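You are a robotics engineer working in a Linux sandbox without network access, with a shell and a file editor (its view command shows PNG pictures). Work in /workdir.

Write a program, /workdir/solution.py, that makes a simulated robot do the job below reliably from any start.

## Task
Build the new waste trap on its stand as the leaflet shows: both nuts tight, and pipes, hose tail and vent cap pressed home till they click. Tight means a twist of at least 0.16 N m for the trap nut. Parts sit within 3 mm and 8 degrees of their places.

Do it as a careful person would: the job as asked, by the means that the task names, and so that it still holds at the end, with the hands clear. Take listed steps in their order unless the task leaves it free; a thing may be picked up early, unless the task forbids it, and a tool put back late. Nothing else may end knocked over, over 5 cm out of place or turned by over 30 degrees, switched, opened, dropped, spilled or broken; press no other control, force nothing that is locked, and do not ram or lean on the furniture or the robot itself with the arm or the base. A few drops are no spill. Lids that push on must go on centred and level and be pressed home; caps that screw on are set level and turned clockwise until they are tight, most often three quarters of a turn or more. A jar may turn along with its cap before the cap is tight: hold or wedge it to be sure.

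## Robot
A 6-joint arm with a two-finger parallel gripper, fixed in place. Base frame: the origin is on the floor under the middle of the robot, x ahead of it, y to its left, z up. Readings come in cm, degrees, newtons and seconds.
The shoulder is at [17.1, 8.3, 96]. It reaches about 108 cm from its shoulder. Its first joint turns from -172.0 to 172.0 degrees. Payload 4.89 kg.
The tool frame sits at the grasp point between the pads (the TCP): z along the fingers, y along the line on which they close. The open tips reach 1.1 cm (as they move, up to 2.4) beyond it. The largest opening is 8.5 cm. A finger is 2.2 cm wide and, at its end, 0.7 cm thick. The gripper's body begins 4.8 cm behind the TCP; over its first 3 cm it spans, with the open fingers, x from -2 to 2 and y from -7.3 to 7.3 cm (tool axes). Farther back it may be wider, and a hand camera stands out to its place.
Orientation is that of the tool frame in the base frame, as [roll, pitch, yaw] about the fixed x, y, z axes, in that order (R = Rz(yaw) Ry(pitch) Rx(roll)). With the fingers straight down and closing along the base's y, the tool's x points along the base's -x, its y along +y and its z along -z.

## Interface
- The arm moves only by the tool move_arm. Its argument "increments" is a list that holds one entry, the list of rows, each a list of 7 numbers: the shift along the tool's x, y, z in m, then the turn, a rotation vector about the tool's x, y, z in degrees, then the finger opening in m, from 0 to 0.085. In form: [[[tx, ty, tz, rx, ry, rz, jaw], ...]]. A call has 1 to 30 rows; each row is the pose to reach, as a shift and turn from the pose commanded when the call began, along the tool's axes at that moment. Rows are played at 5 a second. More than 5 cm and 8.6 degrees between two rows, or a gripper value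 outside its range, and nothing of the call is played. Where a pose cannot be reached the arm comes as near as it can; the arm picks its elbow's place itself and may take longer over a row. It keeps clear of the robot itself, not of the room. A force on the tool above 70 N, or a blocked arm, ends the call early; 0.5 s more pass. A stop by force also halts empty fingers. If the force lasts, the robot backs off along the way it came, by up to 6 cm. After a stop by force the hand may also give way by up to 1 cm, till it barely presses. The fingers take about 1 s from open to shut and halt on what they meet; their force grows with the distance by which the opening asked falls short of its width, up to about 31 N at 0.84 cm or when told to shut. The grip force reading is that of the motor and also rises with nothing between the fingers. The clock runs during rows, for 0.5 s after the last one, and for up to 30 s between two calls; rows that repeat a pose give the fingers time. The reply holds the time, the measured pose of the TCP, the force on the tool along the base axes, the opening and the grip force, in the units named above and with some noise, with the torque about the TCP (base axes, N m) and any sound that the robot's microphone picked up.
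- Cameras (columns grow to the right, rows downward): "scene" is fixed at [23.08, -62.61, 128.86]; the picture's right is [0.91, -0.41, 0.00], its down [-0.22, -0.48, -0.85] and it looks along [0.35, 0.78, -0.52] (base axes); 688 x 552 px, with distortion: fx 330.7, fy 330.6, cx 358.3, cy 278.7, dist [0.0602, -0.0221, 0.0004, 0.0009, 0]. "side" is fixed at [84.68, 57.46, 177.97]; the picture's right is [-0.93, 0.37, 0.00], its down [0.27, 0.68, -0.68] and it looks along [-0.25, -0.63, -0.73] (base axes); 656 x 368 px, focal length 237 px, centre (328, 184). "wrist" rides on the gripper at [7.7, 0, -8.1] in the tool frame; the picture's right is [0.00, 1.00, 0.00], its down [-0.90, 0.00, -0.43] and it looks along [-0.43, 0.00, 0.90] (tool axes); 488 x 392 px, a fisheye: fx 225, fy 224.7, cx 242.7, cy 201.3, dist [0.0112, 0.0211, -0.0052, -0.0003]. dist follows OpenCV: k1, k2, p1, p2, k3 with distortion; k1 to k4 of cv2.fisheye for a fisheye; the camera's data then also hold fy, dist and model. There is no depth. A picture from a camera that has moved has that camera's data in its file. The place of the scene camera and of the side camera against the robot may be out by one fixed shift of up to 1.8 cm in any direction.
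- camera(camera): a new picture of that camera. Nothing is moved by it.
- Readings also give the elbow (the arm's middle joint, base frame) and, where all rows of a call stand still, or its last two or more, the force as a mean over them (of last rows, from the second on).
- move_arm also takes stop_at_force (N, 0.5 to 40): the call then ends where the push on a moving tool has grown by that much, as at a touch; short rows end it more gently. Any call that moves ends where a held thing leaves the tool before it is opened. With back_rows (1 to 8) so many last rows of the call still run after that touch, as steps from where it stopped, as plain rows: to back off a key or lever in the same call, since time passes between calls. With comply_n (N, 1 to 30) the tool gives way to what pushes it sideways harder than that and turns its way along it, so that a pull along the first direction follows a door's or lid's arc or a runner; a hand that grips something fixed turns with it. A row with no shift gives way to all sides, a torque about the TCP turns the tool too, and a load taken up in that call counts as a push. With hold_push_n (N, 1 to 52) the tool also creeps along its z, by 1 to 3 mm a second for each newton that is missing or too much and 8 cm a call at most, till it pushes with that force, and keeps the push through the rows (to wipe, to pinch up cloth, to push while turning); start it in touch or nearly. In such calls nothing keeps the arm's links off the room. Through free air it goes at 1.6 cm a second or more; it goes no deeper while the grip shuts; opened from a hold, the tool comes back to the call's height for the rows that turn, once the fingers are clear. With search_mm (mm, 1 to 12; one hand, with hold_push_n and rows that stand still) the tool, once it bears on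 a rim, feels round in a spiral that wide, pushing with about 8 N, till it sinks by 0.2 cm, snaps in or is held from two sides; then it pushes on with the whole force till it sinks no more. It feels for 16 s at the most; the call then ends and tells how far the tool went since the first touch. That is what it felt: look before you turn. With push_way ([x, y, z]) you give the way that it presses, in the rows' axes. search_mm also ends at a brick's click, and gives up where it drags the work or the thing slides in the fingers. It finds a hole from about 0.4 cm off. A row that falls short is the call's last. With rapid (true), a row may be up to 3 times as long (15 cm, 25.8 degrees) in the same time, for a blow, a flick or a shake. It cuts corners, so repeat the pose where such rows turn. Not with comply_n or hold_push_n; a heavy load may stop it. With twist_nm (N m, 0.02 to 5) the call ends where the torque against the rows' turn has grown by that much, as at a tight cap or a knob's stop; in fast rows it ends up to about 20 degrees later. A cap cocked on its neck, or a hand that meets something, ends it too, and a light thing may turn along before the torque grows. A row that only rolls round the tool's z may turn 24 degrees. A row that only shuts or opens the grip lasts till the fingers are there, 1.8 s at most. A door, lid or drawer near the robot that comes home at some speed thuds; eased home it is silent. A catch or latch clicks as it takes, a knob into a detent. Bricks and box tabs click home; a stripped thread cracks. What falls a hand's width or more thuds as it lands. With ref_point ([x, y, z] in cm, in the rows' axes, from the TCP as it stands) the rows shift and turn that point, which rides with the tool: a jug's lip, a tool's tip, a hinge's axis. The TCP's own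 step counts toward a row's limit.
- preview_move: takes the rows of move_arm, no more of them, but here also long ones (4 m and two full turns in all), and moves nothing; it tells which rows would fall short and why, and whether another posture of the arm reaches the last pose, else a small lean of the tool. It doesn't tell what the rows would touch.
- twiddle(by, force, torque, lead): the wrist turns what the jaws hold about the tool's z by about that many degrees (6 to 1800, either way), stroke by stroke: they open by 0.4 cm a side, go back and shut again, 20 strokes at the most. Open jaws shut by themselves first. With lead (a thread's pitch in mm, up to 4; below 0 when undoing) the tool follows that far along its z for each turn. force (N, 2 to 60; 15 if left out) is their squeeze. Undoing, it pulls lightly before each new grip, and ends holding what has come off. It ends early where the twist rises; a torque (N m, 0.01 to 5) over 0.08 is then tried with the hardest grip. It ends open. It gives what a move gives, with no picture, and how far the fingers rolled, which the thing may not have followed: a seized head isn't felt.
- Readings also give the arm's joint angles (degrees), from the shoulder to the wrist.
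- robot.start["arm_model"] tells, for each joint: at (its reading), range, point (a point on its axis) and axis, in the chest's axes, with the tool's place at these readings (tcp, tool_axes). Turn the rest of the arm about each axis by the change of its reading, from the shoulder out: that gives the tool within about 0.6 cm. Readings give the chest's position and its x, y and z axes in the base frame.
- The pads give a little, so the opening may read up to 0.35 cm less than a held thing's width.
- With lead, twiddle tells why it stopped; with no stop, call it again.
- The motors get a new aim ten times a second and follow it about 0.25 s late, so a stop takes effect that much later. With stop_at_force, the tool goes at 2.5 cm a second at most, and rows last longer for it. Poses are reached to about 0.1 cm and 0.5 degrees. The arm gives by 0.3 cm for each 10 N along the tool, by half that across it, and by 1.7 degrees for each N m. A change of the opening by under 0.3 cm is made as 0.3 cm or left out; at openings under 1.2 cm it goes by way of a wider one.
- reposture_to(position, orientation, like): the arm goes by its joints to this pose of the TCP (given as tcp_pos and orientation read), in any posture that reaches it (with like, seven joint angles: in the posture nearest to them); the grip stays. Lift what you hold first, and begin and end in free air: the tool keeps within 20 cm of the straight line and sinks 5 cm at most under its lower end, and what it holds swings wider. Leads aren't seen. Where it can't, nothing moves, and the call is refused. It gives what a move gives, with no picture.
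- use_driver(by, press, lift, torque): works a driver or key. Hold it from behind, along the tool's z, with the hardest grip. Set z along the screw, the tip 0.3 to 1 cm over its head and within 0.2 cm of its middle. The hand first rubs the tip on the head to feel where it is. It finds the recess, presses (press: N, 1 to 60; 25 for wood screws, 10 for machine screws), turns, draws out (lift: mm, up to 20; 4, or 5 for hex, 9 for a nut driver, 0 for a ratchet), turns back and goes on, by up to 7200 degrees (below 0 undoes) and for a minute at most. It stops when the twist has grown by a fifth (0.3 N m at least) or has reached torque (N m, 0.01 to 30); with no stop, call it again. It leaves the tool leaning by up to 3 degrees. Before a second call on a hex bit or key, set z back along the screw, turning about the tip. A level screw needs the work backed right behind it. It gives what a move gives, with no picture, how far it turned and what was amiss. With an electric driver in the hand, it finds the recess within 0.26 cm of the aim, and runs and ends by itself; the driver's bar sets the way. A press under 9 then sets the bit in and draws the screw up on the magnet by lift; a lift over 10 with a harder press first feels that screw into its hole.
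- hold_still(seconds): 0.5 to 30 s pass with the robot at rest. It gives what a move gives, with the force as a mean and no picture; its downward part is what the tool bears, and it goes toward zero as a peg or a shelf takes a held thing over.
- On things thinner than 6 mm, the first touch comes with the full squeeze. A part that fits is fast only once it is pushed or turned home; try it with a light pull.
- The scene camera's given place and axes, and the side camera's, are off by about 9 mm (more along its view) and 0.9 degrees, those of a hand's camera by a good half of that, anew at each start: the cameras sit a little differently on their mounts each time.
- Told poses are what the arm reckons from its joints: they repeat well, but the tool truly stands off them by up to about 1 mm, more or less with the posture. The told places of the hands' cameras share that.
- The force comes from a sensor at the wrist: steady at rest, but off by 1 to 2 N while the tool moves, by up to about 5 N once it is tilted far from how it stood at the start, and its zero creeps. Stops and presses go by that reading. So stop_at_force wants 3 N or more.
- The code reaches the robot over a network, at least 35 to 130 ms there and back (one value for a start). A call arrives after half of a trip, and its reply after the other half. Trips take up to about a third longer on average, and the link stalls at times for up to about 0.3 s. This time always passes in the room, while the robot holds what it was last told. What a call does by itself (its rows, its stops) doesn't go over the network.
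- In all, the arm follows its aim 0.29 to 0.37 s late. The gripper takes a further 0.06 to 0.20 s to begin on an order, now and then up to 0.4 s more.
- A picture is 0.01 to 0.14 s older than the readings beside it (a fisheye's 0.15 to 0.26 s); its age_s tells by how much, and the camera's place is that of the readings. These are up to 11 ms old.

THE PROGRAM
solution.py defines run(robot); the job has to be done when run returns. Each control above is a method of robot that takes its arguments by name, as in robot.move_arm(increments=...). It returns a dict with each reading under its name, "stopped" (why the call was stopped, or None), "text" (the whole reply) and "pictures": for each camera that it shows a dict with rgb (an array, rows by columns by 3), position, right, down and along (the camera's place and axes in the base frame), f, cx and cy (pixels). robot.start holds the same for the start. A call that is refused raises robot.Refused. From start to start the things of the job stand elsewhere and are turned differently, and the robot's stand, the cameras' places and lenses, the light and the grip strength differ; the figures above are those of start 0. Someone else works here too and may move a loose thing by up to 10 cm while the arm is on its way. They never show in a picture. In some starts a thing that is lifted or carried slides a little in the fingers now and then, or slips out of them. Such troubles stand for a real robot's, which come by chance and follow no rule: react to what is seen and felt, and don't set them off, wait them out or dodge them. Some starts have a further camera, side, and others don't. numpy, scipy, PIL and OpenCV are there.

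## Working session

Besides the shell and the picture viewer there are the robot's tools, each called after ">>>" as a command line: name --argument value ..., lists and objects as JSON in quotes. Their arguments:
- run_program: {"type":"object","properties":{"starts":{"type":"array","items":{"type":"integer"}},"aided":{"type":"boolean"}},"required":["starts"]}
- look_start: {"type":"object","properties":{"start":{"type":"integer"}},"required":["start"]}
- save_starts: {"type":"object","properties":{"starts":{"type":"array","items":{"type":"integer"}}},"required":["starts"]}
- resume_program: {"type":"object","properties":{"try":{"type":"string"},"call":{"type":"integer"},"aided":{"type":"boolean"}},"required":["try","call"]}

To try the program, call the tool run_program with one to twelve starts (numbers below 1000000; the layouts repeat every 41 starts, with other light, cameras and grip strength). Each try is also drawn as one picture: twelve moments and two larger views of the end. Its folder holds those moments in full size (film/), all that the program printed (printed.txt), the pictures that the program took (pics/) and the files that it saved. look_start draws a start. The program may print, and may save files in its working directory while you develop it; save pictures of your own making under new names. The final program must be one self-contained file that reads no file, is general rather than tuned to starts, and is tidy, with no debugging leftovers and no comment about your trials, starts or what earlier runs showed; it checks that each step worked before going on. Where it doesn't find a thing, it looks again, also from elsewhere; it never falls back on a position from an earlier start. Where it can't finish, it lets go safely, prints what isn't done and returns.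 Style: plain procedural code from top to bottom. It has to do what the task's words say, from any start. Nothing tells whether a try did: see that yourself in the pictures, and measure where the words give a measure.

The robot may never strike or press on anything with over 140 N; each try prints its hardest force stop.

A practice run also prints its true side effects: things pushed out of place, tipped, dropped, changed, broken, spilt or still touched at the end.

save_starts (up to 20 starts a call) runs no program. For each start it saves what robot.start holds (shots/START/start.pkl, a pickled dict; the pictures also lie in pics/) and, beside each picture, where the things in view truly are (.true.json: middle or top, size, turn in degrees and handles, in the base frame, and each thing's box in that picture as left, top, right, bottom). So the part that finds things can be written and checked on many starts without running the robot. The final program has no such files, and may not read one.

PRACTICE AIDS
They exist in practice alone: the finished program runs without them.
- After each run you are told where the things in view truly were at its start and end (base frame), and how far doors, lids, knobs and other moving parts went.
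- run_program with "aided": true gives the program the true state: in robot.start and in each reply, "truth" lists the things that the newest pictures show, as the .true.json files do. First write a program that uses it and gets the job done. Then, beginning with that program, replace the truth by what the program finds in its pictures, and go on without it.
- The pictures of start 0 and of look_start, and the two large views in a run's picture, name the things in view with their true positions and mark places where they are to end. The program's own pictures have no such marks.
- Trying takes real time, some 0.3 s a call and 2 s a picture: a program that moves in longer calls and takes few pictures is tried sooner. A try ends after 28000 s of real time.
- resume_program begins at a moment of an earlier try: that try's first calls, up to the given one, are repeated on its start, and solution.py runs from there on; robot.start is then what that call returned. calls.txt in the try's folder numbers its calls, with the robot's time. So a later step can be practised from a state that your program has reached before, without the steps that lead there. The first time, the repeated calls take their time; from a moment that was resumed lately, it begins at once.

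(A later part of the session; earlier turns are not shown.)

```bash
cd /workdir; cat src/f_plan.py src/g_steps.py src/h_look.py
```

```text
# ---------------------------------------------------------------- keeping clear

def surroundings(but=None):
    return [thing for thing in [job.board, job.leaflet] + job.built + job.loose if thing and thing is not but]


def arm_balls(joints):
    """The wrist and forearm as balls."""
    root = joints.knuckle - joints.across * job.arm.side
    centres = np.vstack([np.linspace(joints.wrist, joints.knuckle, 3), np.linspace(joints.knuckle, root, 4)[1:],
                         np.linspace(root, joints.elbow, 6)[1:]])
    return np.column_stack([centres, np.full(len(centres), 5.0)])


def clearance(poses, opening, things, load=np.zeros((0, 3))):
    """For each tool pose, the least gap between the things and the hand, its load and the arm; -9 if out of reach."""
    hand = np.vstack([hand_balls(round(opening, 1)), np.pad(load, ((0, 0), (0, 1)))])
    gaps, within = np.full(len(poses), -9.0), [k for k, pose in enumerate(poses) if reachable(pose)]
    if within:
        balls = np.array([np.vstack([np.column_stack([placed(hand[:, :3], poses[k]), hand[:, 3]]),
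                                     arm_balls(posture(poses[k]))]) for k in within])
        gaps[within] = (distance_to(balls[..., :3], things) - balls[..., 3]).min(1)
    return gaps


def backed(pose, distance):
    return shifted(pose, -pose[1][:, 2] * distance)


def outward(point):
    return unit((point - job.arm.base) * [1, 1, 0])


def perch(pose, height, upright):
    """The pose raised to a height, if asked with the fingers straight down, and drawn in till it is within reach."""
    pose = (np.array([*pose[0][:2], max(pose[0][2], height)]),
            turn(Z * lean_and_spin(pose)[1]) @ DOWN if upright else pose[1])
    options = [shifted(pose, -outward(pose[0]) * pull) for pull in (0, 2, 4, 7, 10, 14, 19, -4, -8)]
    return next((option for option in options if reachable(option)), pose)


def detours(start, goal):
    """Lists of poses to pass on the way, the lowest first."""
    if np.linalg.norm(goal[0] - start[0]) < 14:
        yield []
    for upright, height in itertools.product((False, True), job.board.pose[0][2] + np.arange(13, 42, 4)):
        inner = [perch(start, height, True), perch(goal, height, True)] * upright
        yield [perch(start, height, False), *inner, perch(goal, height, False)]


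def find_route(start, goal, opening, things, load=np.zeros((0, 3))):
    """Poses to go through in straight lines so that nothing is touched, or None."""
    ends = clearance([start, goal], opening, things, load)
    for margin in (2.2, 0.7):
        for route in detours(start, goal):
            poses = [pose for a, b in zip([start] + route, route + [goal]) for pose in leg(a, b, 2)]
            if all(reachable(pose) for pose in poses):
                away = np.array([[np.linalg.norm(pose[0] - end[0]) for end in (start, goal)] for pose in poses])
                needed = np.minimum((np.maximum(ends, -1) + margin * 0.07 * away).min(1) - 0.1, margin)
                if (clearance(poses, opening, things, load) >= needed).all():
                    return route + [goal]
    return None


def viewpoints(spot, count, but=None):
    """Tool poses from which the camera sees the spot closely and from unlike sides."""
    options, things = [], surroundings()
    blockers = solid_of(thing for thing in surroundings(but) if distance_to(spot[None], [thing])[0] > 1.5)
    for spin in range(0, 360, 30):
        rots = [(turn(np.cross(outward(spot), Z) * lean) @ turn(Z * spin) @ DOWN, distance)
                for distance in (7, 10, 14, 19) for lean in (0, 20, 40)]
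        poses = [(spot - rot @ [0, 0, distance], rot) for rot, distance in rots]
        for pose in itertools.islice(itertools.compress(poses, clearance(poses, 8.5, things) > 2), 1):
            sight = spot - placed(CAMERA, pose)
            blocked = ray_lengths(spot - sight, unit(sight + np.vstack([np.eye(3), -np.eye(3)])), blockers)
            options.append((pose, sight, np.linalg.norm(sight) * 2 + 60 * np.mean(blocked < np.linalg.norm(sight))))
    chosen, spin = [], lean_and_spin(job.pose)[1]
    while options and len(chosen) < count:
        costs = [cost + abs(lean_and_spin(pose)[1] - spin) / 25 - min([angle_between(sight, other) for _, other in chosen] + [45])
                 for pose, sight, cost in options]
        chosen.append(options.pop(int(np.argmin(costs)))[:2])
        spin = lean_and_spin(chosen[-1][0])[1]
    return [pose for pose, _ in chosen]


# ---------------------------------------------------------------- choosing a grasp
# A grasp is the pose of the tool in the frame of the part.

def ways_to_grip(part):
    """All the ways the hand could come at a part: their cost, the turn of the hand and the grip."""
    up, length = part.pose[1][2], part.kind.middle[2] * 2
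    for azimuth, slant, flip in itertools.product(heading(up) + np.arange(0, 360, 15), range(0, 181, 15), (1, -1)):
        along = -np.cos(np.radians(slant)) * Z - np.sin(np.radians(slant)) * level(azimuth)
        grips = [(0.4 * rank, level(azimuth + 90) * flip, grip) for rank, grip in enumerate(part.kind.grips)
                 if flip > 0 or 0 < slant < 180]
        if slant == 90 and part.kind.endwise:
            grips.append((1.0, Z * flip, (0, 1, length, flip * length / 2)))
        for cost, side, grip in grips:
            rot = np.array([np.cross(side, along), side, along]).T
            lean, skew = angle_between(along, -up), 90 - angle_between(side, up)
            if lean < 73 and abs(skew) < 32:
                camera_low = max(angle_between(rot @ CAMERA, Z) - 55, 0)
                yield cost + (lean / 64) ** 2 + (slant / 85) ** 2 + (skew / 36) ** 2 + camera_low / 80, rot, grip


def place_pads(part, grip, rot, opening, step, things):
    """The best grasp with this turn of the hand on this stretch of the part, and its cost."""
    low, high, width, offset = grip
    axis = rot[2, [0, 2]]
    line = np.arange(low + 0.05, high, 0.1)[:, None] * axis
    tips = np.mgrid[line[:, 0].min() - 0.9:line[:, 0].max() + 1:0.15,
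                    line[:, 1].min() + 0.25:line[:, 1].max() + 2:0.1].reshape(2, -1).T
    across, ahead = (line - tips[:, None]).transpose(2, 0, 1)
    depth = np.minimum(1.1 - np.abs(across), np.minimum(-ahead, 2.8 + ahead))
    spare = tips @ axis - 1.1 * abs(axis[0]) + min(-3.75 * axis[1], 0) - step.pads_above
    cost = (1.7 - np.minimum(depth.max(1), 0.7) / 0.7 - 0.04 * np.minimum((depth > 0.1).sum(1), 16)
            + np.maximum(step.drop - spare, 0) + 0.05 * np.abs(across).min(1))
    keep = (depth.max(1) > 0.24) & (spare > 0)
    tips, cost = tips[keep], cost[keep]
    own = part.kind.points @ rot
    own = own[(np.abs(own[:, 1]) > width / 2 + 0.12) & (np.abs(own[:, 1]) < opening / 2 + 1.3) & (offset == 0)]
    own_gap = np.maximum(np.abs(own[:, 0] - tips[:, :1]) - 1.1, own[:, 2] - tips[:, 1:]).min(1, initial=1)
    tips, cost = tips[own_gap > 0.15], (cost + np.maximum(0.5 - own_gap, 0))[own_gap > 0.15]
    if not len(tips):
        return None
    tcps = np.column_stack([tips[:, 0], np.full(len(tips), offset), tips[:, 1] - fingertip(width)])
    probes = np.vstack([pad_points(width, 3), pad_points(opening, 3)])
    gap = distance_to(placed((tcps[:, None] + probes) @ rot.T, part.pose), things).min(1)
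    cost = np.where(gap > 0.14, cost + 1.5 * np.maximum(0.5 - gap, 0), np.inf)
    return (cost.min(), (rot @ tcps[cost.argmin()], rot)) if cost.min() < np.inf else None


def strain(pose, gap):
    """What a tool pose costs for being near an obstacle or a limit of the arm."""
    joints = posture(pose)
    return (0.6 * max(1 - gap, 0) + 0.15 * max(4 - joints.spare, 0) + 0.02 * max(abs(joints.roll) - 145, 0)
            + 3 * max(abs(joints.across @ pose[1][:, 2]) - 0.7, 0))


def best_goal(part, grasp, widths, step, start):
    """The best of a step's goals for a part held in this grasp, as (cost, pose of the part), or None."""
    goals = [(cost, goal, compose(goal, grasp)) for cost, goal in step.goals(part, grasp)]
    things, options = surroundings(but=part), []
    for opening, lift, back in ((widths[0], step.drop, 0), (widths[1], step.drop, 0), (widths[1], step.drop, 5),
                                (widths[0], step.mouth + 1, 0), (widths[0], step.mouth + 4, 0)):
        gaps = clearance([backed(shifted(tool, Z * lift), back) for _, _, tool in goals], opening, things)
        goals = [(cost + strain(backed(shifted(tool, Z * lift), back), gap) / 3, goal, tool)
                 for (cost, goal, tool), gap in zip(goals, gaps) if gap > 0.12]
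    for cost, goal, tool in goals:
        eye, spot = placed(CAMERA, shifted(tool, Z * step.mouth)), goal[0] + Z * (step.mouth + 0.5)
        blocked = ray_lengths(eye, unit(spot + spokes(Z, 6) - eye), solid_of(things)) < np.linalg.norm(spot - eye) - 2
        options.append((cost + blocked.mean() + abs(lean_and_spin(tool)[1] - lean_and_spin(start)[1]) / 900, goal))
    return min(options, key=lambda option: option[0], default=None)


def plan_grasp(part, step):
    """The best way to take a part for a step: its pose as it is to be taken, the grasp and the two jaw widths."""
    end_for_end = (part.kind.middle * 2 * Z, turn(X * 180))
    twins = [part] + [new_thing(part.name, compose(part.pose, end_for_end))] * part.kind.even
    tries = [(cost + 0.4 * (room < 1), twin, rot, grip, min(grip[2] + room, 8.5))
             for twin in twins for cost, rot, grip in ways_to_grip(twin) for room in (1.5, 0.7)[:1 + (grip[2] < 7.8)]]
    things, best = surroundings(but=part), SimpleNamespace(cost=np.inf)
    near = [thing for thing in things if distance_to(middle_of(part)[None], [thing])[0] < 12]
    for cost, twin, rot, grip, opening in sorted(tries, key=lambda entry: entry[0]):
        if cost > best.cost - 0.3:
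            break
        pads = reachable((middle_of(part), twin.pose[1] @ rot)) and place_pads(twin, grip, rot, opening, step, near)
        if not pads or cost + pads[0] > best.cost:
            continue
        grasp, tool = pads[1], compose(twin.pose, pads[1])
        gaps = np.append(clearance([backed(tool, back) for back in (0, 2, 4, 6)], opening, things),
                         clearance([tool, shifted(tool, Z * 4)], grip[2], things))
        links = hand_balls(round(grip[2], 1))[len(pad_points(1)):]
        if gaps.min() < 0.12 or (tube_distance(placed(links[:, :3], grasp), part.kind.solid) < links[:, 3] + 0.2).any():
            continue
        cost += pads[0] + strain(tool, gaps[1:4].min()) + 3 * sum(
            np.linalg.norm(tool[0] - miss[0]) < 2.5 and np.linalg.norm(rotvec_of(tool[1].T @ miss[1])) < 25 for miss in job.misses)
        goal = cost < best.cost and best_goal(part, grasp, (grip[2], opening), step, tool)
        if goal and cost + goal[0] < best.cost:
            best = SimpleNamespace(cost=cost + goal[0], pose=twin.pose, grasp=grasp, widths=(grip[2], opening))
            best.goal = goal[1] #D
    return best if best.cost < np.inf else None


def aside_goals(part, grasp):
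    """Poses in which a held part could be put down on a free spot of the board, the more upright the better."""
    spots = flat_grid(np.zeros(3), 10, 36, 2).reshape(-1, 3)
    room = distance_to(placed(spots + Z * 0.6, job.board.pose), surroundings(but=part)[1:])
    room = np.minimum(room, tube_distance(spots, KINDS["board"].solid))
    merit, goals = np.minimum(room, 11) - 0.15 * np.abs(spots[:, 0] + 2) - 0.03 * np.abs(spots[:, 1]), []
    azimuth = heading(grasp[1][:, 2]) if abs(grasp[1][2, 1]) > 0.7 else heading(grasp[1][:, 1]) - 90
    for _ in range(3):
        spot = spots[merit.argmax()]
        merit[np.linalg.norm(spots - spot, axis=1) < 12] = -np.inf
        for tilt, yaw in itertools.product((0, 30, -30, 60, -60, 90, -90, 135, -135, 180), range(0, 360, 45)):
            rot = turn(Z * yaw) @ turn(Y * tilt) @ turn(Z * -azimuth)
            points = part.kind.points @ rot.T
            origin = placed(spot, job.board.pose) - (rot @ part.kind.middle) * [1, 1, 0] - Z * points[:, 2].min()
            if (rot @ grasp[1])[2, 2] < -0.25 and distance_to(points + origin + Z, surroundings(but=part)).min() > 0.9:
                goals.append((abs(tilt) / 15, (origin, rot)))
    return goals


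ASIDE = SimpleNamespace(goals=aside_goals, mouth=0, pads_above=-9, drop=0.2)


# ---------------------------------------------------------------- the steps of the leaflet

def built(name):
    return next(thing for thing in job.built if thing.name == name)


def seat_of(step):
    """Where the part of a step stands when it has been set down."""
    return placed(step.seat, built(step.base).pose), turn(Z * (heading(job.stand.pose[1][:, 0]) + step.yaw))


def new_step(name, base, seat, mouth, pads_above, drop, sinks=0.0, yaw=0, place=""):
    """seat is the part's place in the frame of its base; it first meets something at the height mouth over that,
    may be let go at the height drop and sinks further as it is screwed or pressed home.
    The pads must keep above the height pads_above on the part."""
    def goals(part, grasp):
        origin, rot = seat_of(step)
        turns = range(-120, 121, 20) if part.kind.rolls else range(0, 360, 15)
        return [((by != 0) * (0.4 + abs(by) / 300) * bool(part.kind.rolls), (origin, turn(Z * by) @ rot)) for by in turns]

    step = SimpleNamespace(name=name, base=base, seat=np.array(seat), mouth=mouth, pads_above=pads_above, drop=drop,
                           sinks=sinks, yaw=yaw, goals=goals, title=place + name)
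    return step


STEPS = [new_step("seal", "stand", (0, SOCKET_Y, -0.42), 0.42, 0.47, 0.17, place="inlet "),
         new_step("seal", "stand", (0, -SOCKET_Y, -0.42), 0.42, 0.47, 0.17, place="outlet "),
         new_step("nut", "stand", (0, SOCKET_Y, -0.22), 0.7, 0.3, 0.25, 0.95, place="inlet "),
         new_step("nut", "stand", (0, -SOCKET_Y, -0.22), 0.7, 0.3, 0.25, 0.95, place="outlet "),
         new_step("inlet pipe", "stand", (0, SOCKET_Y, -2.6), 3.6, 3.8, 0.8, 0.1, yaw=90),
         new_step("outlet tee", "stand", (0, -SOCKET_Y, -2.6), 3.6, 3.8, 0.8, 0.1, yaw=-90),
         new_step("check valve", "inlet pipe", (RISER_X, 0, 6.42), 1.5, 1.0, 0.7),
         new_step("vent float", "outlet tee", (0, 0, 9.2), 1.4, 1.0, 0.6),
         new_step("hose tail", "inlet pipe", (RISER_X, 0, 6.92), 2.2, 0.1, 0.5, 0.1),
         new_step("vent cap", "outlet tee", (0, 0, 9.3), 2.3, 0.1, 0.55, 0.13),
         new_step("gasket", "inlet pipe", (0, 0, 8.6), 0, 0.22, 0.25),
         new_step("bowl", "inlet pipe", (0, 0, 7.22), 2.18, 0.5, 0.55),
         new_step("strainer", "bowl", (0, 0, 2.42), 2.2, 2.3, 0.55)]


def steps_left():
    return [step for step in STEPS if not any(part.step is step for part in job.built)]


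def names_left(known=()):
    """The names of the parts that are neither built in nor among the known ones."""
    names = [step.name for step in steps_left()]
    for part in known:
        if part.name in names:
            names.remove(part.name)
    return names


# ---------------------------------------------------------------- moving about and looking

def go(pose, step=4.5, rest=1):
    """Moves straight to a tool pose and makes sure that it got there."""
    if not reachable(pose):
        raise Trouble("a pose is out of reach")
    for _ in range(3):
        reply = move(pose, step, rest=rest)
        if reply["stopped"] and not came_free(reply):
            raise Trouble("the hand met something on its way")
        if np.linalg.norm(job.pose[0] - pose[0]) < 0.5 and np.linalg.norm(rotvec_of(job.pose[1].T @ pose[1])) < 3:
            return
    raise Trouble("the hand did not get where it should")


def travel(goal):
    """Goes to a tool pose by a way that is clear, and comes to rest there."""
    load = placed(job.held.kind.points[::5], job.hold) if job.held else np.zeros((0, 3))
    route = find_route(job.pose, goal, max(job.width, job.jaw), surroundings(but=job.held), load)
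    if route is None:
        raise Trouble("there is no clear way")
    for pose in route[:-1]:
        if min(np.linalg.norm(pose[0] - end[0]) + np.abs(pose[1] - end[1]).max() for end in (job.pose, goal)) > 0.1:
            go(pose, rest=0)
    go(goal, rest=3)


def view_from(pose):
    travel(pose)
    if job.jaw < 8.5:
        set_jaw(8.5, 3)
    return take_view()


def look_at(spot, count=2, but=None):
    views = [view_from(pose) for pose in viewpoints(spot, count, but)]
    if not views:
        raise Trouble("there is no place to look from")
    return views


SURVEY = [(0, -28, 0, 0, 12), (4, -28, 80, 0, 0), (4, 0, 80, 15, 0), (3, 0, 140, 0, 0), (4, 28, 80, 0, 0),
          (0, 28, 0, 0, 12), (4, 28, -80, 0, 0), (4, 0, -80, -15, 0), (4, -28, -80, 0, 0), (1, 0, 0, 0, -18)]


def survey_poses(extra_spin=0):
    """Tool poses from which the pictures cover the whole board; SURVEY gives x and y on it, the spin and the lean."""
    poses = []
    for x, y, spin, *lean in SURVEY:
        target = placed(np.array([x, y, 0]), job.board.pose)
        rots = [turn(np.cross(outward(target), Z) * out + [*lean, 0]) @ turn(Z * (spin + extra_spin)) @ DOWN
                for out in range(0, 45, 5)]
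        options = [(target - rot @ (unit([-0.33, 0, 0.94]) * distance + CAMERA), rot) for distance in (29, 34, 39) for rot in rots]
        poses += itertools.islice(itertools.compress(options, clearance(options, 8.5, surroundings()) > 3), 1)
    return poses


def forget_colours(views):
    for view in views:
        view.hand = view.signs = None


def learn_the_bench():
    """Finds the board, the stand, the leaflet and the parts, and with them how the camera really sits on the hand."""
    overview, height = [view_of(job.robot.start["pictures"]["wrist"], job.pose, job.width)], job.pose[0][2]
    for x, y in ((52, 15), (60, -25), (55, 45), (70, 5)):
        go((np.array([x, y, height]), DOWN), rest=3)
        overview.append(take_view())
        job.board = find_board(overview)
        if job.board:
            break
    else:
        raise Trouble("the work board is not in sight")
    board, views = ([job.board], (5, 5, 2, 1e-3, 1e-3, 5)), []
    fit([([job.board], (3, 3, 1e-4, 1e-3, 1e-3, 3))], overview, (10, 7, 5))
    for extra_spin in (0, 25):
        views += [view_from(pose) for pose in survey_poses(extra_spin)]
        fit([board], views, (20, 14, 10, 7, 5, 4, 3), with_camera=True)
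        forget_colours(views)
        job.stand = find_stand(views)
        if job.stand:
            break
    else:
        raise Trouble("the stand is not in sight")
    bodies, job.built = [board, ([job.stand], (1, 1, 1, 1e-3, 1e-3, 5))], [job.stand]
    fit(bodies, views, (10, 7, 5, 4, 3, 2), with_camera=True)
    job.leaflet = find_leaflet(views)
    close = look_at(job.stand.pose[0], 4)
    fit(bodies, views + close, (3, 2, 1.5, 1.5, 1.5), with_camera=True)
    job.board.pose[0][2] = job.stand.pose[0][2] - STAND_HEIGHT
    forget_colours(views)
    job.loose = find_parts(names_left(), views, surroundings(), placed(X * 4, job.board.pose), 23, 47)
    dlog("bench", job.camera_error[0], rotvec_of(job.camera_error[1]), job.board.pose[0], job.stand.pose[0], agreement(job.stand, close), job.leaflet and job.leaflet.pose[0]) #D
    for part in job.loose: dpart("found", part) #D


def review(views, target):
    """Brings what is known of the loose parts around the target up to date."""
    centre, sure = middle_of(target), []
    for part in [part for part in job.loose if np.linalg.norm(middle_of(part) - centre) < 14]:
        others = surroundings(but=part)
        share, seen, _ = agreement(part, views, others)
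        if part is target or (seen > 40 and share < 0.5):
            better = settle(new_thing(part.name, part.pose), views, others)
            if better.share < 0.75:
                better = best_of(jostled(better, 0, 20), settle, views, others)
            dpart("review", better) #D
            if better.share < 0.62 or better.merit < 6:
                job.loose = without(job.loose, part)
                continue
            part.pose = better.pose
        sure.append(part)
    if not any(part is target for part in sure):
        for part in find_parts(names_left(sure), views, surroundings(), centre, 14, 14):
            dpart("refound", part) #D
            twins = [twin for twin in job.loose if twin.name == part.name]
            if len(twins) >= names_left().count(part.name):
                job.loose = without(job.loose, min(twins, key=lambda twin: any(twin is other for other in sure)))
            job.loose.append(part)


def search_bench(name, near):
    """Looks over the bench again for the parts that are missing, first near where one was last known."""
    views = []
    poses = survey_poses(job.searches * 25 % 75 - 25)
    job.searches += 1
    for pose in sorted(poses, key=lambda pose: np.linalg.norm(placed(Z * 20, pose) - near)):
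        views.append(view_from(pose))
        if len(views) in (4, len(poses)):
            for part in list(job.loose):
                share, seen, _ = agreement(part, views, surroundings(but=part))
                if seen > 40 and share < 0.35:
                    job.loose = without(job.loose, part)
            job.loose += find_parts(names_left(job.loose), views, surroundings(), placed(X * 10, job.board.pose), 29, 58)
            for part in job.loose: dpart("search", part) #D
            if name not in names_left(job.loose):
                return


def locate(name, near):
    """A loose part of that name, the nearest to a spot, with close pictures that bear it out."""
    for attempt in range(6):
        parts = [part for part in job.loose if part.name == name]
        if not parts or (attempt < 2 and name in names_left(job.loose)):
            search_bench(name, near)
            continue
        part = min(parts, key=lambda part: np.linalg.norm(middle_of(part) - near))
        near = middle_of(part)
        views = look_at(near, 2, part)
        review(views, part)
        for part in job.loose:
            if part.name == name and np.linalg.norm(middle_of(part) - near) < 2.5:
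                return part, views
    raise Trouble(f"no {name} can be found")


def share_built(views):
    """How much of the outline of what is built so far the pictures bear out."""
    shares, counts, _ = np.array([agreement(thing, views, surroundings(but=thing)) for thing in job.built]).T
    dlog("built", shares @ counts / max(counts.sum(), 1), counts.sum(), job.stand.pose[0], heading(job.stand.pose[1][:, 0])) #D
    return (shares @ counts + 15) / (counts.sum() + 15)


def follow_stand(views):
    """Fits all that is built so far to the pictures, and finds it anew if it has been moved."""
    body = (job.built, (0.5, 0.5, 1e-4, 1e-3, 1e-3, 2))
    fit([body], views, reaches_for(job.stand, views, 0.5), job.loose)
    if share_built(views) < 0.45:
        views = views + [view_from(pose) for pose in survey_poses()[2::3]]
        stand = find_stand(views)
        if stand is None:
            raise Trouble("the stand is not where it was")
        change = compose(stand.pose, invert(job.stand.pose))
        for thing in job.built:
            thing.pose = compose(change, thing.pose)
        fit([body], views, (10, 6, 4, 3, 2, 1.5), job.loose)


def check_built():
    """Looks at what is built so far; a part that lies open on top and is no longer there counts as loose again."""
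    views = look_at(job.stand.pose[0] + Z * 4 * (len(job.built) > 5), 3)
    follow_stand(views)
    for index, part in reversed(list(enumerate(job.built))):
        on_top = all(np.linalg.norm((later.pose[0] - part.pose[0])[:2]) > 1 for later in job.built[index + 1:])
        if on_top and part.step and not part.step.sinks:
            found = match(new_thing(part.name, part.pose), views, surroundings(but=part), (0.1, 0.1, 0.1, 2, 2, 2), 0.2)
            dpart("check", found) #D
            if found.seen > 25 and found.share < 0.4:
                job.built, job.loose, part.step = without(job.built, part), job.loose + [part], None
```

```bash
cd /workdir; cat src/i_handle.py src/j_job.py; cat dev/tail.py dev/tr.py dev/load.py dev/ins.py
```

```text
# ---------------------------------------------------------------- taking and setting down

def lower(depth, force=4):
    """Goes straight down until something bears against the hand."""
    move(shifted(job.pose, -Z * depth), 0.12, stop_at_force=force)


def push_down(force, rows, **options):
    return play([[0] * 6] * rows, hold_push_n=float(np.clip(force, 1, 52)), push_way=(-job.pose[1][2]).tolist(), **options)


def close_in(tool, opening):
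    """Moves the open fingers round a part, feeling their way."""
    job.jaw = opening
    go(backed(tool, 3.5))
    move(tool, 0.4, stop_at_force=6)
    if np.linalg.norm(job.pose[0] - tool[0]) > 0.25:
        job.misses.append(tool)
        raise Trouble("the fingers met something on their way in")


def grip(name, width):
    set_jaw(0, 3)
    dlog("grip", name, width, job.width) #D
    if not width - min(0.5, 0.5 * width) < job.width < width + 0.45:
        job.misses.append(job.pose)
        raise Trouble(f"the fingers did not close on the {name} as they should")


def release(opening):
    job.held = None
    set_jaw(opening, 3)
    go(backed(job.pose, 5), 1.5)


def take(part, plan, views):
    part.pose, job.jaw, job.handled = plan.pose, plan.widths[1], part
    travel(backed(compose(part.pose, plan.grasp), 6))
    views = views + [take_view()]
    share, seen, _ = agreement(part, views[-1:], surroundings(but=part))
    dlog("before grasp", share, seen) #D
    if seen > 20 and share < 0.42:
        raise Trouble(f"the {part.name} has been moved")
    settle(part, views, surroundings(but=part))
    dpart("final", part) #D
    close_in(compose(part.pose, plan.grasp), plan.widths[1])
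    grip(part.name, plan.widths[0])
    job.held, job.hold, job.grip_width, job.widths = part, compose(invert(job.pose), part.pose), job.width, plan.widths
    go(shifted(job.pose, Z * 4), 1, rest=3)
    measure_held(take_view())


def measure_held(view):
    """Finds how the held part lies in the fingers."""
    part, others = job.held, surroundings(but=job.held)
    best = match(new_thing(part.name, part.pose), [view], others, (0.1, 0.1, 0.1, 3, 3, 3), 0.4)
    if best.share < 0.62:
        pads = placed(Z * (fingertip(job.width) - 0.8), job.pose)
        slips = [nudged(part.pose, [*(job.pose[1] @ shift), *(job.pose[1][:, 1] * np.radians(tilt))], pads)
                 for tilt in range(-75, 76, 15) for shift in 0.6 * np.array([0 * X, X, -X, Z, -Z])]
        other = best_of([new_thing(part.name, pose) for pose in slips], match, [view], others)
        best = other if other.merit > best.merit + 3 + 0.12 * best.seen and other.share > best.share + 0.15 else best
    dheld(part, best) #D
    part.pose, job.hold = best.pose, compose(invert(job.pose), best.pose)
    if best.share < 0.35 and best.seen > 20:
        raise Trouble(f"it is unclear how the {part.name} lies in the fingers")


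def tool_for(goal, lift):
    """The tool pose that holds the part at a height over its goal."""
    return compose(shifted(goal, Z * lift), invert(job.hold))


def set_aside():
    """Puts the held part down on a free spot of the board."""
    goal = best_goal(job.held, invert(job.hold), job.widths, ASIDE, job.pose)
    if goal is None:
        raise Trouble(f"there is no room to put the {job.held.name} down")
    dlog("aside", goal[0], goal[1][0], angle_between(goal[1][1][:, 2], Z)) #D
    travel(tool_for(goal[1], 4))
    lower(4.6)
    release(job.widths[1])


def move_away(name, near):
    """Takes a part from where it is awkward and puts it down on a free spot. Tells whether that could be done."""
    part, views = locate(name, near)
    plan = plan_grasp(part, ASIDE)
    dplan("plan aside", plan) #D
    if plan:
        take(part, plan, views)
        set_aside()
    return plan is not None


def fetch(step):
    """Takes a part for a step. One that lies awkwardly, or a part in its way, is first put down elsewhere."""
    for _ in range(6):
        near = middle_of(job.handled) if job.handled and job.handled.name == step.name else seat_of(step)[0]
        part, views = locate(step.name, near)
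        plan = plan_grasp(part, step)
        dplan("plan", plan) #D
        if plan:
            return take(part, plan, views)
        if not move_away(part.name, middle_of(part)):
            rival = min(without(job.loose, part), key=lambda other: distance_to(middle_of(part)[None], [other])[0], default=part)
            if np.linalg.norm(middle_of(rival) - middle_of(part)) < 14:
                move_away(rival.name, middle_of(rival))
    raise Trouble(f"the {step.name} cannot be taken in a way that suits its place")


def aim(step, rot):
    """The pose that the held part has to reach, from a picture that shows both it and its seat."""
    view = take_view()
    measure_held(view)
    if share_built([view]) < 0.35:
        raise Trouble("the stand has been moved")
    base = built(step.base)
    group = [base] + [part for part in job.built[1:] if part.step.base == step.base and not part.kind.rolls]
    copies = [new_thing(thing.name, thing.pose) for thing in group]
    fit([(copies, (0.05, 0.05, 1e-4, 1e-3, 1e-3, 1e-3))], [view], (3, 2, 1.5), without(surroundings(), *group))
    dlog("  aim", copies[0].pose[0] - base.pose[0], job.held.pose[0] - seat_of(step)[0]) #D
    return seat_of(step)[0] + np.clip(0.7 * (copies[0].pose[0] - base.pose[0]), -0.12, 0.12), rot


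def height_over(goal):
    return job.held.pose[0][2] - goal[0][2]


def sink(goal, idle):
    """Lowers the held part and pushes it gently for as long as it goes down."""
    lower(height_over(goal) + (0 if job.held.kind.rolls else 0.3))
    dlog("  short", job.held.pose[0] - goal[0], job.force) #D
    before = np.inf
    while 0.15 < height_over(goal) < before - 0.12:
        before = height_over(goal)
        push_down(idle + 7, 5)
        dlog("  short", job.held.pose[0] - goal[0], job.force) #D


def feel_in(step, goal, radius):
    """Sets the held part down on its seat and, while it meets a rim, lifts it and tries a little to each side."""
    offsets = [0 * X] + [radius * level(azimuth) for azimuth in (0, 180, 60, 240, 120, 300)]
    ring = (built("gasket").pose[0] - seat_of(step)[0]) * [1, 1, 0] if step.name == "bowl" else 0 * X
    height, tried = step.mouth + 0.4, 0
    while tried < len(offsets):
        dlog("  peck", offsets[tried] + ring * (height > step.mouth - 0.1)) #D
        go(tool_for(shifted(goal, offsets[tried] + ring * (height > step.mouth - 0.1)), height), 1, rest=2)
        sink(goal, job.force[2])
        if height_over(goal) < step.drop:
            return
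        tried, height = (0 if height_over(goal) < height - 0.75 else tried + 1), height_over(goal) + 0.3
        go(shifted(job.pose, Z * 0.45), 0.25)


def insert(step):
    """Sets the held part down in its seat."""
    choice = best_goal(job.held, invert(job.hold), job.widths, step, job.pose)
    if choice is None:
        raise Trouble(f"the {step.name} lies in the fingers in a way that does not suit its place")
    travel(tool_for(choice[1], step.mouth + 4))
    goal = aim(step, choice[1][1])
    for radius in (0.1, 0.2, None):
        go(tool_for(goal, step.mouth + 0.8), 1, rest=3)
        goal = aim(step, goal[1])
        if radius:
            feel_in(step, goal, radius)
        else:
            go(tool_for(goal, step.mouth + 0.4), 1, rest=2)
            idle = job.force[2]
            sink(goal, idle)
            push_down(idle + 8, 3, search_mm=3)
        if height_over(goal) < step.drop:
            measure_held(take_view())
        if height_over(goal) < step.drop + 0.08:
            return release(job.widths[1])
    raise Trouble(f"the {step.name} does not go into its place")


# ---------------------------------------------------------------- turning, pressing and checking

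def from_above(part, height, opening, sweep=0.0):
    """A tool pose with the fingertips at a height on the part's axis, free to turn by sweep about the vertical."""
    tips, options = placed(Z * height, part.pose), []
    for lean in (0, 6, 12) if sweep == 0 else (0,):
        for spin in range(0, 360, 10):
            rots = [turn(np.cross(outward(tips), Z) * lean) @ turn(Z * (spin + by)) @ DOWN for by in np.linspace(0, sweep, 5)]
            poses = [(tips - rot[:, 2] * fingertip(opening), rot) for rot in rots]
            gap = clearance(poses + [backed(poses[0], 5), backed(poses[-1], 5)], opening, surroundings(but=part)).min()
            if gap > 0 and abs(posture(poses[-1]).roll - posture(poses[0]).roll + sweep) < 90:
                beside = abs(rots[0][:, 1] @ part.pose[1][:, 0]) * bool(part.kind.rolls)
                options.append((strain(poses[0], gap) + lean / 6 + beside + np.abs(rots[0] - job.pose[1]).max() / 8, poses[0]))
    if not options:
        raise Trouble(f"the {part.name} cannot be reached from above")
    return min(options, key=lambda option: option[0])[1]


def inspect(part, step, depths=(0,)):
    """Looks at a part that has been let go. Tells whether it sits in its seat, sunk by one of the depths."""
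    views = look_at(placed(part.kind.middle * [1, 1, 1.6], part.pose), 2 + bool(part.kind.rolls), part)
    follow_stand(views)
    others, seat = surroundings(but=part), seat_of(step)[0]
    best = best_of([new_thing(part.name, (seat - Z * depth, part.pose[1])) for depth in depths],
                   functools.partial(match, leeway=(0.2, 0.2, 0.2, 3, 3, 6), span=0.4), views, others)
    if best.share < 0.6:
        other = best_of(jostled(best, 0.6, 15), match, views, others)
        best = other if other.merit > 1.2 * best.merit + 4 else best
    part.pose, tilt = best.pose, angle_between(best.pose[1][:, 2], Z)
    off = placed(Z * part.kind.middle[2], part.pose) - seat - Z * part.kind.middle[2]
    dpart("inspect", best); dlog("  off", off, tilt) #D
    return best.share > 0.42 and np.linalg.norm(off[:2]) < 0.25 and -max(depths) - 0.33 < off[2] < 0.3 - min(depths) and tilt < 6.5


def roll_by(angle, **options):
    """Turns the hand about its own axis, clockwise as it looks; returns the reply and how far it turned."""
    before, step = posture(job.pose).roll, 10 if options else 22
    reply = play([[0, 0, 0, 0, 0, by] for by in np.linspace(0, angle, int(np.ceil(abs(angle) / step)) + 1)[1:]], **options)
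    return reply, posture(job.pose).roll - before


def screw_down(nut, step):
    """Turns a nut clockwise, stroke by stroke, until it is tight."""
    width, stroke, nut.pose = nut.kind.grips[0][2], 300, (nut.pose[0], np.eye(3))
    tool, job.jaw = from_above(nut, 0.7, width + 1, -stroke), width + 1
    travel(backed(tool, 5))
    close_in(tool, width + 1)
    travel_left, sunk = step.sinks - (seat_of(step)[0][2] - nut.pose[0][2]), 0
    for count in range(7):
        grip("nut", width)
        reply, turned = roll_by(stroke, hold_push_n=4 if count < 4 else 8, twist_nm=0.24)
        twist, sunk = abs(play([[0] * 6] * 2)["wrist_torque"][2]), tool[0][2] - job.pose[0][2]
        tight = reply["stopped"] and twist > 0.19
        if tight and sunk < travel_left - 0.45:
            tight, turned = False, turned + roll_by(-max(turned, 1))[1]
        twist -= abs(set_jaw(width + 1)["wrist_torque"][2])
        job.threaded |= sunk > 0.2
        dlog("stroke", turned, twist, job.pose[0] - tool[0]) #D
        if tight and twist > 0.19:
            return go(backed(job.pose, 5), 1.5)
        if turned > 5:
            roll_by(-turned)
        go(shifted(tool, -Z * np.clip(sunk, 0, travel_left)))
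    raise Trouble("a nut does not get tight")


def yaw_error(pipe, step):
    return wrap(heading(seat_of(step)[1][:, 0]) - heading(pipe.pose[1][:, 0]))


def turn_pipe(pipe, step, within):
    """Turns a pipe in its socket until its branch points the right way."""
    _, top, width, _ = pipe.kind.grips[0]
    for _ in range(3):
        error = yaw_error(pipe, step)
        dlog("yaw error", error) #D
        if abs(error) < within:
            return
        tool, job.jaw = from_above(pipe, top - 1.3, width + 1.2, error), width + 1.2
        travel(backed(tool, 5))
        close_in(tool, width + 1.2)
        grip(pipe.name, width)
        before = job.pose
        move((before[0], turn(Z * error) @ before[1]), twist_nm=0.8, rest=2)
        pipe.pose = pipe.pose[0], job.pose[1] @ before[1].T @ pipe.pose[1]
        release(width + 1.2)
        inspect(pipe, step)
    if abs(yaw_error(pipe, step)) > 2.5:
        raise Trouble(f"the {pipe.name} does not turn the right way")


# Where the fingertips press on a part: the jaw's opening and the height on the part.
PRESS_ON = {"inlet pipe": (3.5, 8.6), "outlet tee": (3.3, 9.1), "hose tail": (0, 5.0), "vent cap": (0, 3.1),
            "gasket": (3.5, 0.8), "bowl": (5.8, 4.6)}
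CLICKING = ("inlet pipe", "outlet tee", "hose tail", "vent cap")


def press(part, clicks):
    """Presses a part down with the fingertips, harder and harder, until so many joints have clicked."""
    opening, height = PRESS_ON[part.name]
    tool, job.jaw = from_above(part, height + 0.5, opening), opening
    travel(backed(tool, 4))
    go(shifted(tool, Z * 0.3), 1)
    idle = job.force[2]
    lower(1.6)
    dlog("touch", job.pose[0] - tool[0]) #D
    for force in (18, 26, 34, 42):
        if job.clicks < clicks:
            push_down(idle + force, 6)
    go(backed(tool, 4), 1)


def mend_joints():
    """After a joint was heard to come undone: sets the pipes straight and presses home again what needs it."""
    joints = [part for part in job.built if part.name in CLICKING]
    for pipe in [part for part in joints if part.kind.rolls]:
        riders = [part for part in job.built[1:] if part.step.base == pipe.name]
        inspect(pipe, pipe.step, (pipe.step.sinks,))
        if not any(part.name in ("bowl", "vent cap") for part in riders):
            turn_pipe(pipe, pipe.step, 2)
        for part in riders:
            part.pose = shifted(seat_of(part.step), -Z * part.step.sinks) if part.name != "gasket" else part.pose
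    for part in joints:
        if job.clicks < len(joints):
            stack = {"inlet pipe": ("gasket", "bowl"), "outlet tee": ("vent cap",)}.get(part.name, ())
            press([top for top in job.built if top is part or top.name in stack][-1], len(joints))
    if job.clicks < len(joints):
        raise Trouble("a joint has not clicked")
    job.popped = False


def finish(part, step):
    """Screws down or presses home a part that sits in its seat, as it needs."""
    if part.name == "nut":
        screw_down(part, step)
        part.pose = shifted(seat_of(step), -Z * step.sinks)
        follow_stand(look_at(middle_of(part)))
    if part.kind.rolls:
        turn_pipe(part, step, 1.3)
    clicks = 1 + sum(thing.name in CLICKING for thing in job.built)
    if part.name in CLICKING and job.clicks < clicks:
        before = job.clicks
        press(part, clicks)
        if job.clicks <= before:
            raise Trouble(f"the {part.name} has not clicked")
    if part.kind.rolls:
        inspect(part, step, (step.sinks,))
        job.popped |= abs(yaw_error(part, step)) > 2
    elif part.name != "gasket":
        part.pose = shifted(seat_of(step), -Z * step.sinks)


# ---------------------------------------------------------------- the job

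def fit_part(step):
    """Does one step of the leaflet, or what is left of it."""
    if job.seated is None:
        fetch(step)
        insert(step)
        job.seated = job.handled
    part = job.seated
    fast = job.threaded or job.clicks > sum(thing.name in CLICKING for thing in job.built)
    if not inspect(part, step, np.arange(0, step.sinks + 0.01, 0.45)) and not fast:
        job.seated = None
        raise Trouble(f"the {part.name} does not sit in its place")
    finish(part, step)
    part.step, job.seated, job.handled, job.misses, job.threaded = step, None, None, [], False
    job.loose, job.built = without(job.loose, part), job.built + [part]


def back_off():
    """Gets the hand out of whatever it was doing and puts down what it holds."""
    if not job.held and job.jaw < job.width - 0.2:
        set_jaw(job.width + 0.8, 3)
    ways = [shifted(job.pose, Z * 5), backed(job.pose, 5)]
    gaps = clearance(ways, job.width, surroundings(but=job.held))
    if gaps.max() > -9:
        move(ways[int(gaps[0] == -9 if job.held else gaps[1] > min(gaps[0], 0.5))], 1)
    if job.held:
        set_aside()


def recover(thorough):
    """After trouble: finds the part that was last handled and checks what is built.
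    If thorough, a part that lies amiss on the stand is taken off first."""
    back_off()
    part = job.handled
    if part and job.seated is None and any(part is other for other in job.loose):
        review(look_at(middle_of(part), 3, part), part)
        if thorough and any(part is other for other in job.loose) and middle_of(part)[2] > job.stand.pose[0][2] - 1:
            move_away(part.name, middle_of(part))
    check_built()


def build():
    troubles, troubled = 0, False
    while steps_left() or job.popped:
        try:
            if troubled:
                recover(troubles > 1)
            troubled = False
            if job.popped and job.seated is None:
                mend_joints()
            if steps_left():
                dstep(steps_left()[0]) #D
                fit_part(steps_left()[0])
                troubles = 0
        except (Trouble, job.robot.Refused) as trouble:
            print(f"Trying again: {trouble}.")
            dlog("TROUBLE", trouble) #D
            troubles, troubled = troubles + 1, True
            job.troubles += 1
            if troubles > 11 or job.troubles > 50:
                raise Trouble("too many tries have failed") from trouble


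def withdraw():
    """Lets go of whatever is held and lifts the hand clear of the work."""
    try:
        back_off()
    except (Trouble, job.robot.Refused):
        if job.held:
            lower(30)
            release(job.widths[1])
    travel(perch(shifted(job.pose, -outward(job.pose[0]) * 12), BENCH_HEIGHT + 36, True))


def run(robot):
    vars(job).update(robot=robot, board=None, leaflet=None, built=[], loose=[], held=None, handled=None, seated=None,
                     misses=[], threaded=False, clicks=0, popped=False, searches=0, troubles=0, jaw=8.5,
                     camera_error=(np.zeros(3), np.eye(3)))
    if dresume(robot): return #D
    measure_arm(robot.start)
    note(robot.start)
    try:
        learn_the_bench()
        build()
        print("The trap is built.")
    except (Trouble, robot.Refused) as trouble:
        print(f"Stopped: {trouble}. Not done: {', '.join(step.title for step in steps_left()) or 'a joint is not home'}.")
    try:
        withdraw()
    except (Trouble, robot.Refused) as trouble:
        print(f"The hand stays where it is: {trouble}.")


import pickle, time, os
np.set_printoptions(precision=2, suppress=True, linewidth=200)
D = SimpleNamespace(n=0, calls=0, truth=[], t=0, t0=time.time(), quiet=False)
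TRUE={'seal':'red seal','nut':'trap nut','inlet pipe':'inlet pipe','outlet tee':'outlet tee','check valve':'blue check valve','vent float':'yellow vent float','hose tail':'hose tail','vent cap':'vent cap','gasket':'waste gasket','bowl':'waste bowl','strainer':'basket strainer','stand':'trap bend stand','board':'teal work board','leaflet':'waste trap leaflet'}
def dfmt(v):
    if isinstance(v, (float, np.floating)): return '%.2f' % v
    if isinstance(v, tuple): return '(' + ' '.join(dfmt(x) for x in v) + ')'
    return str(v)
def dlog(*a):
    if not D.quiet:
        with open('log.txt', 'a') as f: f.write('%5.0f v%d ' % (D.t, D.n) + ' '.join(dfmt(x) for x in a) + '\n')
def dreply(r):
    D.calls += 1; D.t = r['time']
    extra = [l for l in r['text'].split('\n') if l.startswith('heard') or l.startswith('the tool went') or 'short' in l[:60]]
    if r.get('stopped') or extra: dlog('    >', str(r.get('stopped'))[:110], *[e[:150] for e in extra], job.pose[0], job.force)
def dview(r):
    if 'heard' in r['text']: dlog('    > camera', r['text'][-60:])
    D.calls += 1; D.n += 1; D.truth = r.get('truth') or []
    p = r['pictures']['wrist']
    pickle.dump(dict(pictures={'wrist': {**p, 'rgb': cv2.imencode('.png', p['rgb'])[1]}}, tool=job.pose, width=job.width, truth=D.truth, cam=job.camera_error,
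                     things=[(t.name, t.pose) for t in surroundings()]), open('v%03d.pkl' % D.n, 'wb'))
def dtruth(part):
    m = middle_of(part); ts = [t for t in D.truth if t['name'] == TRUE[part.name]]
    if not ts: return ''
    t = min(ts, key=lambda t: np.linalg.norm(m - t['centre']))
    return 'ERR %s tilt %s yaw %s' % (m - t['centre'], t['tilt'], t['yaw'])
def dpart(tag, p):
    dlog(tag, p.name, middle_of(p), 'tilt %.1f' % angle_between(p.pose[1][:, 2], Z), 'sh', getattr(p, 'share', -1), 'n', getattr(p, 'seen', -1), 'm %.0f' % getattr(p, 'merit', -1), dtruth(p))
def dheld(part, best):
    dlog('  held', (middle_of(best) - middle_of(part)) @ job.pose[1], rotvec_of(best.pose[1] @ part.pose[1].T) @ job.pose[1], 'sh', best.share, 'n', best.seen, dtruth(best))
def dplan(tag, pl):
    if pl is None: return dlog(tag, None)
    a, b = compose(pl.pose, pl.grasp), compose(pl.goal, pl.grasp)
    dlog(tag, pl.cost, 'lean %.0f/%.0f' % (angle_between(a[1][:, 2], -Z), angle_between(b[1][:, 2], -Z)), pl.widths, 'tcp', pl.grasp[0], 'cam el %.0f' % (90 - angle_between(pl.grasp[1] @ CAMERA, Z)))
def dstep(step):
    dlog('=====', step.title, 'call', D.calls - 1, 'real %.0f' % (time.time() - D.t0))
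    for t in job.built: t.step = t.step and [s.title for s in STEPS].index(t.step.title) + 1
    pickle.dump(({k: v for k, v in vars(job).items() if k != 'robot'}, D.n, D.calls), open('state%d.pkl' % (D.calls - 1), 'wb'))
    for t in job.built: t.step = t.step and STEPS[t.step - 1]
def dresume(robot):
    if 'arm_model' in robot.start or not os.path.exists('/workdir/resume.pkl'): return False
    state, D.n, D.calls = pickle.load(open('/workdir/resume.pkl', 'rb')); vars(job).update(state)
    for t in surroundings(): t.kind = KINDS[t.name]
    for t in job.built: t.step = t.step and STEPS[t.step - 1]
    try: build()
    except Trouble as e: print('STOP', e)
    return True
import sys,re
# tr.py run [context] : troubles with context
run=sys.argv[1]; n=int(sys.argv[2]) if len(sys.argv)>2 else 4
L=open(f'/workdir/runs/{run}/log.txt').read().split('\n')
def sh(l):
    l=re.sub(r' +',' ',l); l=l.replace('stopped in row','row').replace('the force on the tool changed by as much as was asked; the commanded pose now lies on the r','FORCE').replace('the commanded pose is now the measured one','').replace('the tool went since the first touch:','went')
    return re.sub(r'(?<![\d])0\.','.',l)[:170]
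L2=[]
for l in L:
    if not L2 or l!=L2[-1]: L2.append(l)
L=L2
if len(sys.argv)>3:
    a,b=int(sys.argv[2]),int(sys.argv[3])
    for l in L:
        if l and a<=int(l.split()[0])<=b and not (len(sys.argv)>4 and re.search(sys.argv[4],l)): print(sh(l))
else:
    last=-1
    for i,l in enumerate(L):
        if 'TROUBLE' in l:
            for j in range(max(last+1,i-n),i+1): print(sh(L[j]))
            print(); last=i
import glob,pickle,sys,time
for _f in sorted(glob.glob('/workdir/src/*.py')): exec(compile(open(_f).read(),_f,'exec'))
exec(open('/workdir/dev/tail.py').read()); D.quiet=True
measure_arm(pickle.load(open('/workdir/shots/0/start.pkl','rb')))
np.set_printoptions(precision=2,suppress=True,linewidth=160)
def save(f,im): cv2.imwrite(f,np.clip(im,0,255).astype(np.uint8)[:,:,::-1] if im.ndim==3 else im)
def rpose(r): return np.array(r['tcp_pos'],float),Rotation.from_euler('xyz',r['orientation'],degrees=True).as_matrix()
def loadview(f):
    q=pickle.load(open(f,'rb')); p=q['pictures']['wrist']
    if 'reading' in q and 'tcp_pos' in q['reading']: v=view_of(p,rpose(q['reading']),q['reading']['grip_width'])
    else:
        v=view_of(p,None,8.5); v.tool=compose(v.told,invert((np.array([7.7,0,-8.1]),np.array([[0,1,0],[-.9,0,-.43],[-.43,0,.9]]).T)))
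    v.truth=q.get('truth'); return v
def thing(name,pose): return SimpleNamespace(name=name,kind=KINDS.get(name),pose=pose)
def draw(view,things,k=2,others=(),centre=None,half=None,size=None):
    im=np.clip(view.rgb,0,255).astype(np.uint8)
    if centre is not None:
        c=project(view,np.array(centre)); k=size/(2*half*225/np.linalg.norm(camera_of(view)[0]-centre)); M=np.array([[k,0,size/2-k*c[0]],[0,k,size/2-k*c[1]]]); sh=(size,size)
    else: M=np.array([[k,0,(k-1)/2],[0,k,(k-1)/2]]); sh=(int(im.shape[1]*k),int(im.shape[0]*k))
    im=cv2.warpAffine(im,M,sh,flags=cv2.INTER_CUBIC)
    for t in things:
        P,a,o=expected_edges(t,view,solid_of(x for x in list(things)+list(others) if x is not t and x.name!='board'))
        if len(P):
            for q,s in zip(project(view,P)@M[:,:2].T+M[:,2],o): cv2.circle(im,(int(q[0]*16),int(q[1]*16)),14,(255,0,255) if s else (0,90,255),-1,cv2.LINE_AA,4)
    return im
def grid(ims,cols):
    ims=list(ims)
    while len(ims)%cols: ims.append(ims[0]*0)
    return np.vstack([np.hstack(ims[i:i+cols]) for i in range(0,len(ims),cols)])
SURVEYS=(1,2,4,7,12,13,24,26,28,31,37,40)
TRUE={'seal':'red seal','nut':'trap nut','inlet pipe':'inlet pipe','outlet tee':'outlet tee','check valve':'blue check valve','vent float':'yellow vent float','hose tail':'hose tail','vent cap':'vent cap','gasket':'waste gasket','bowl':'waste bowl','strainer':'basket strainer','stand':'trap bend stand','board':'teal work board','leaflet':'waste trap leaflet'}
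def survey_views(s): return [loadview(f'/workdir/runs/010_start{s}/v_{k}.pkl') for k in range(10)]
def truths(vs):
    out={}
    for v in vs:
        for t in v.truth: out[(t['name'],)+((round(t['centre'][1]/3),) if t['name'] in('red seal','trap nut') else ())]=t
    return list(out.values())
PARTS=['seal','seal','nut','nut','inlet pipe','outlet tee','check valve','vent float','hose tail','vent cap','gasket','bowl','strainer']
def setup(s):
    cal=pickle.load(open('/tmp/cal.pkl','rb')); vs=survey_views(s); job.camera_error=cal[s][0]
    job.board,job.stand=[new_thing(n,p) for n,p in zip(('board','stand'),cal[s][1:])]; job.board.pose[0][2]=job.stand.pose[0][2]-STAND_HEIGHT; job.leaflet=find_leaflet(vs); return vs
def err(p,T):
    m=middle_of(p); t=min((t for t in T if t['name']==TRUE[p.name]),key=lambda t:np.linalg.norm(m-t['centre']))
    tilt=angle_between(p.pose[1][:,2],Z); dt=tilt-t['tilt']
    if p.kind.even: dt=min(dt,180-tilt-t['tilt'],key=abs)
    return m-t['centre']+Z*.12,dt,t

def lv(run,n):
    q=pickle.load(open(f'/workdir/runs/{run}/v{n:03d}.pkl','rb')); p=q['pictures']['wrist']; p['rgb']=cv2.imdecode(p['rgb'],1)
    v=view_of(p,q['tool'],q['width']); v.truth=q['truth']; v.things=[new_thing(*t) for t in q['things']]; job.camera_error=q['cam']; return v
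def lstate(run,k):
    vars(job).update(pickle.load(open(f'/workdir/runs/{run}/state{k}.pkl','rb'))[0])
    for t in surroundings(): t.kind=KINDS[t.name]
    for t in job.built: t.step = t.step and STEPS[t.step - 1]
job.misses=[]; job.held=None
import sys,re,glob
for f in sorted(sum((glob.glob(f'/workdir/runs/{a}*/log.txt') for a in sys.argv[1:]),[])):
    print(f.split('/')[-2]); cur=''; prev=None
    for l in open(f):
        if '=====' in l:
            if cur: print(cur)
            cur='  '+l.split('=====')[1].split('call')[0].strip()+':'; prev=None
        m=re.search(r'short \[(.*?)\]',l)
        if m and m.group(1)!=prev: prev=m.group(1); cur+=' %.2f'%float(prev.split()[2])
        if ' aim ' in l: cur+=' a'
        if ' peck ' in l: cur+=' |'
        if 'first touch' in l: cur+=' S'
        if 'pop' in l: cur+=' POP'
        if 'TROUBLE' in l: cur+=' T'
        m=re.search(r'plan .* lean (\S+)',l)
        if m: cur+=' ('+m.group(1)+')'
    print(cur)
```

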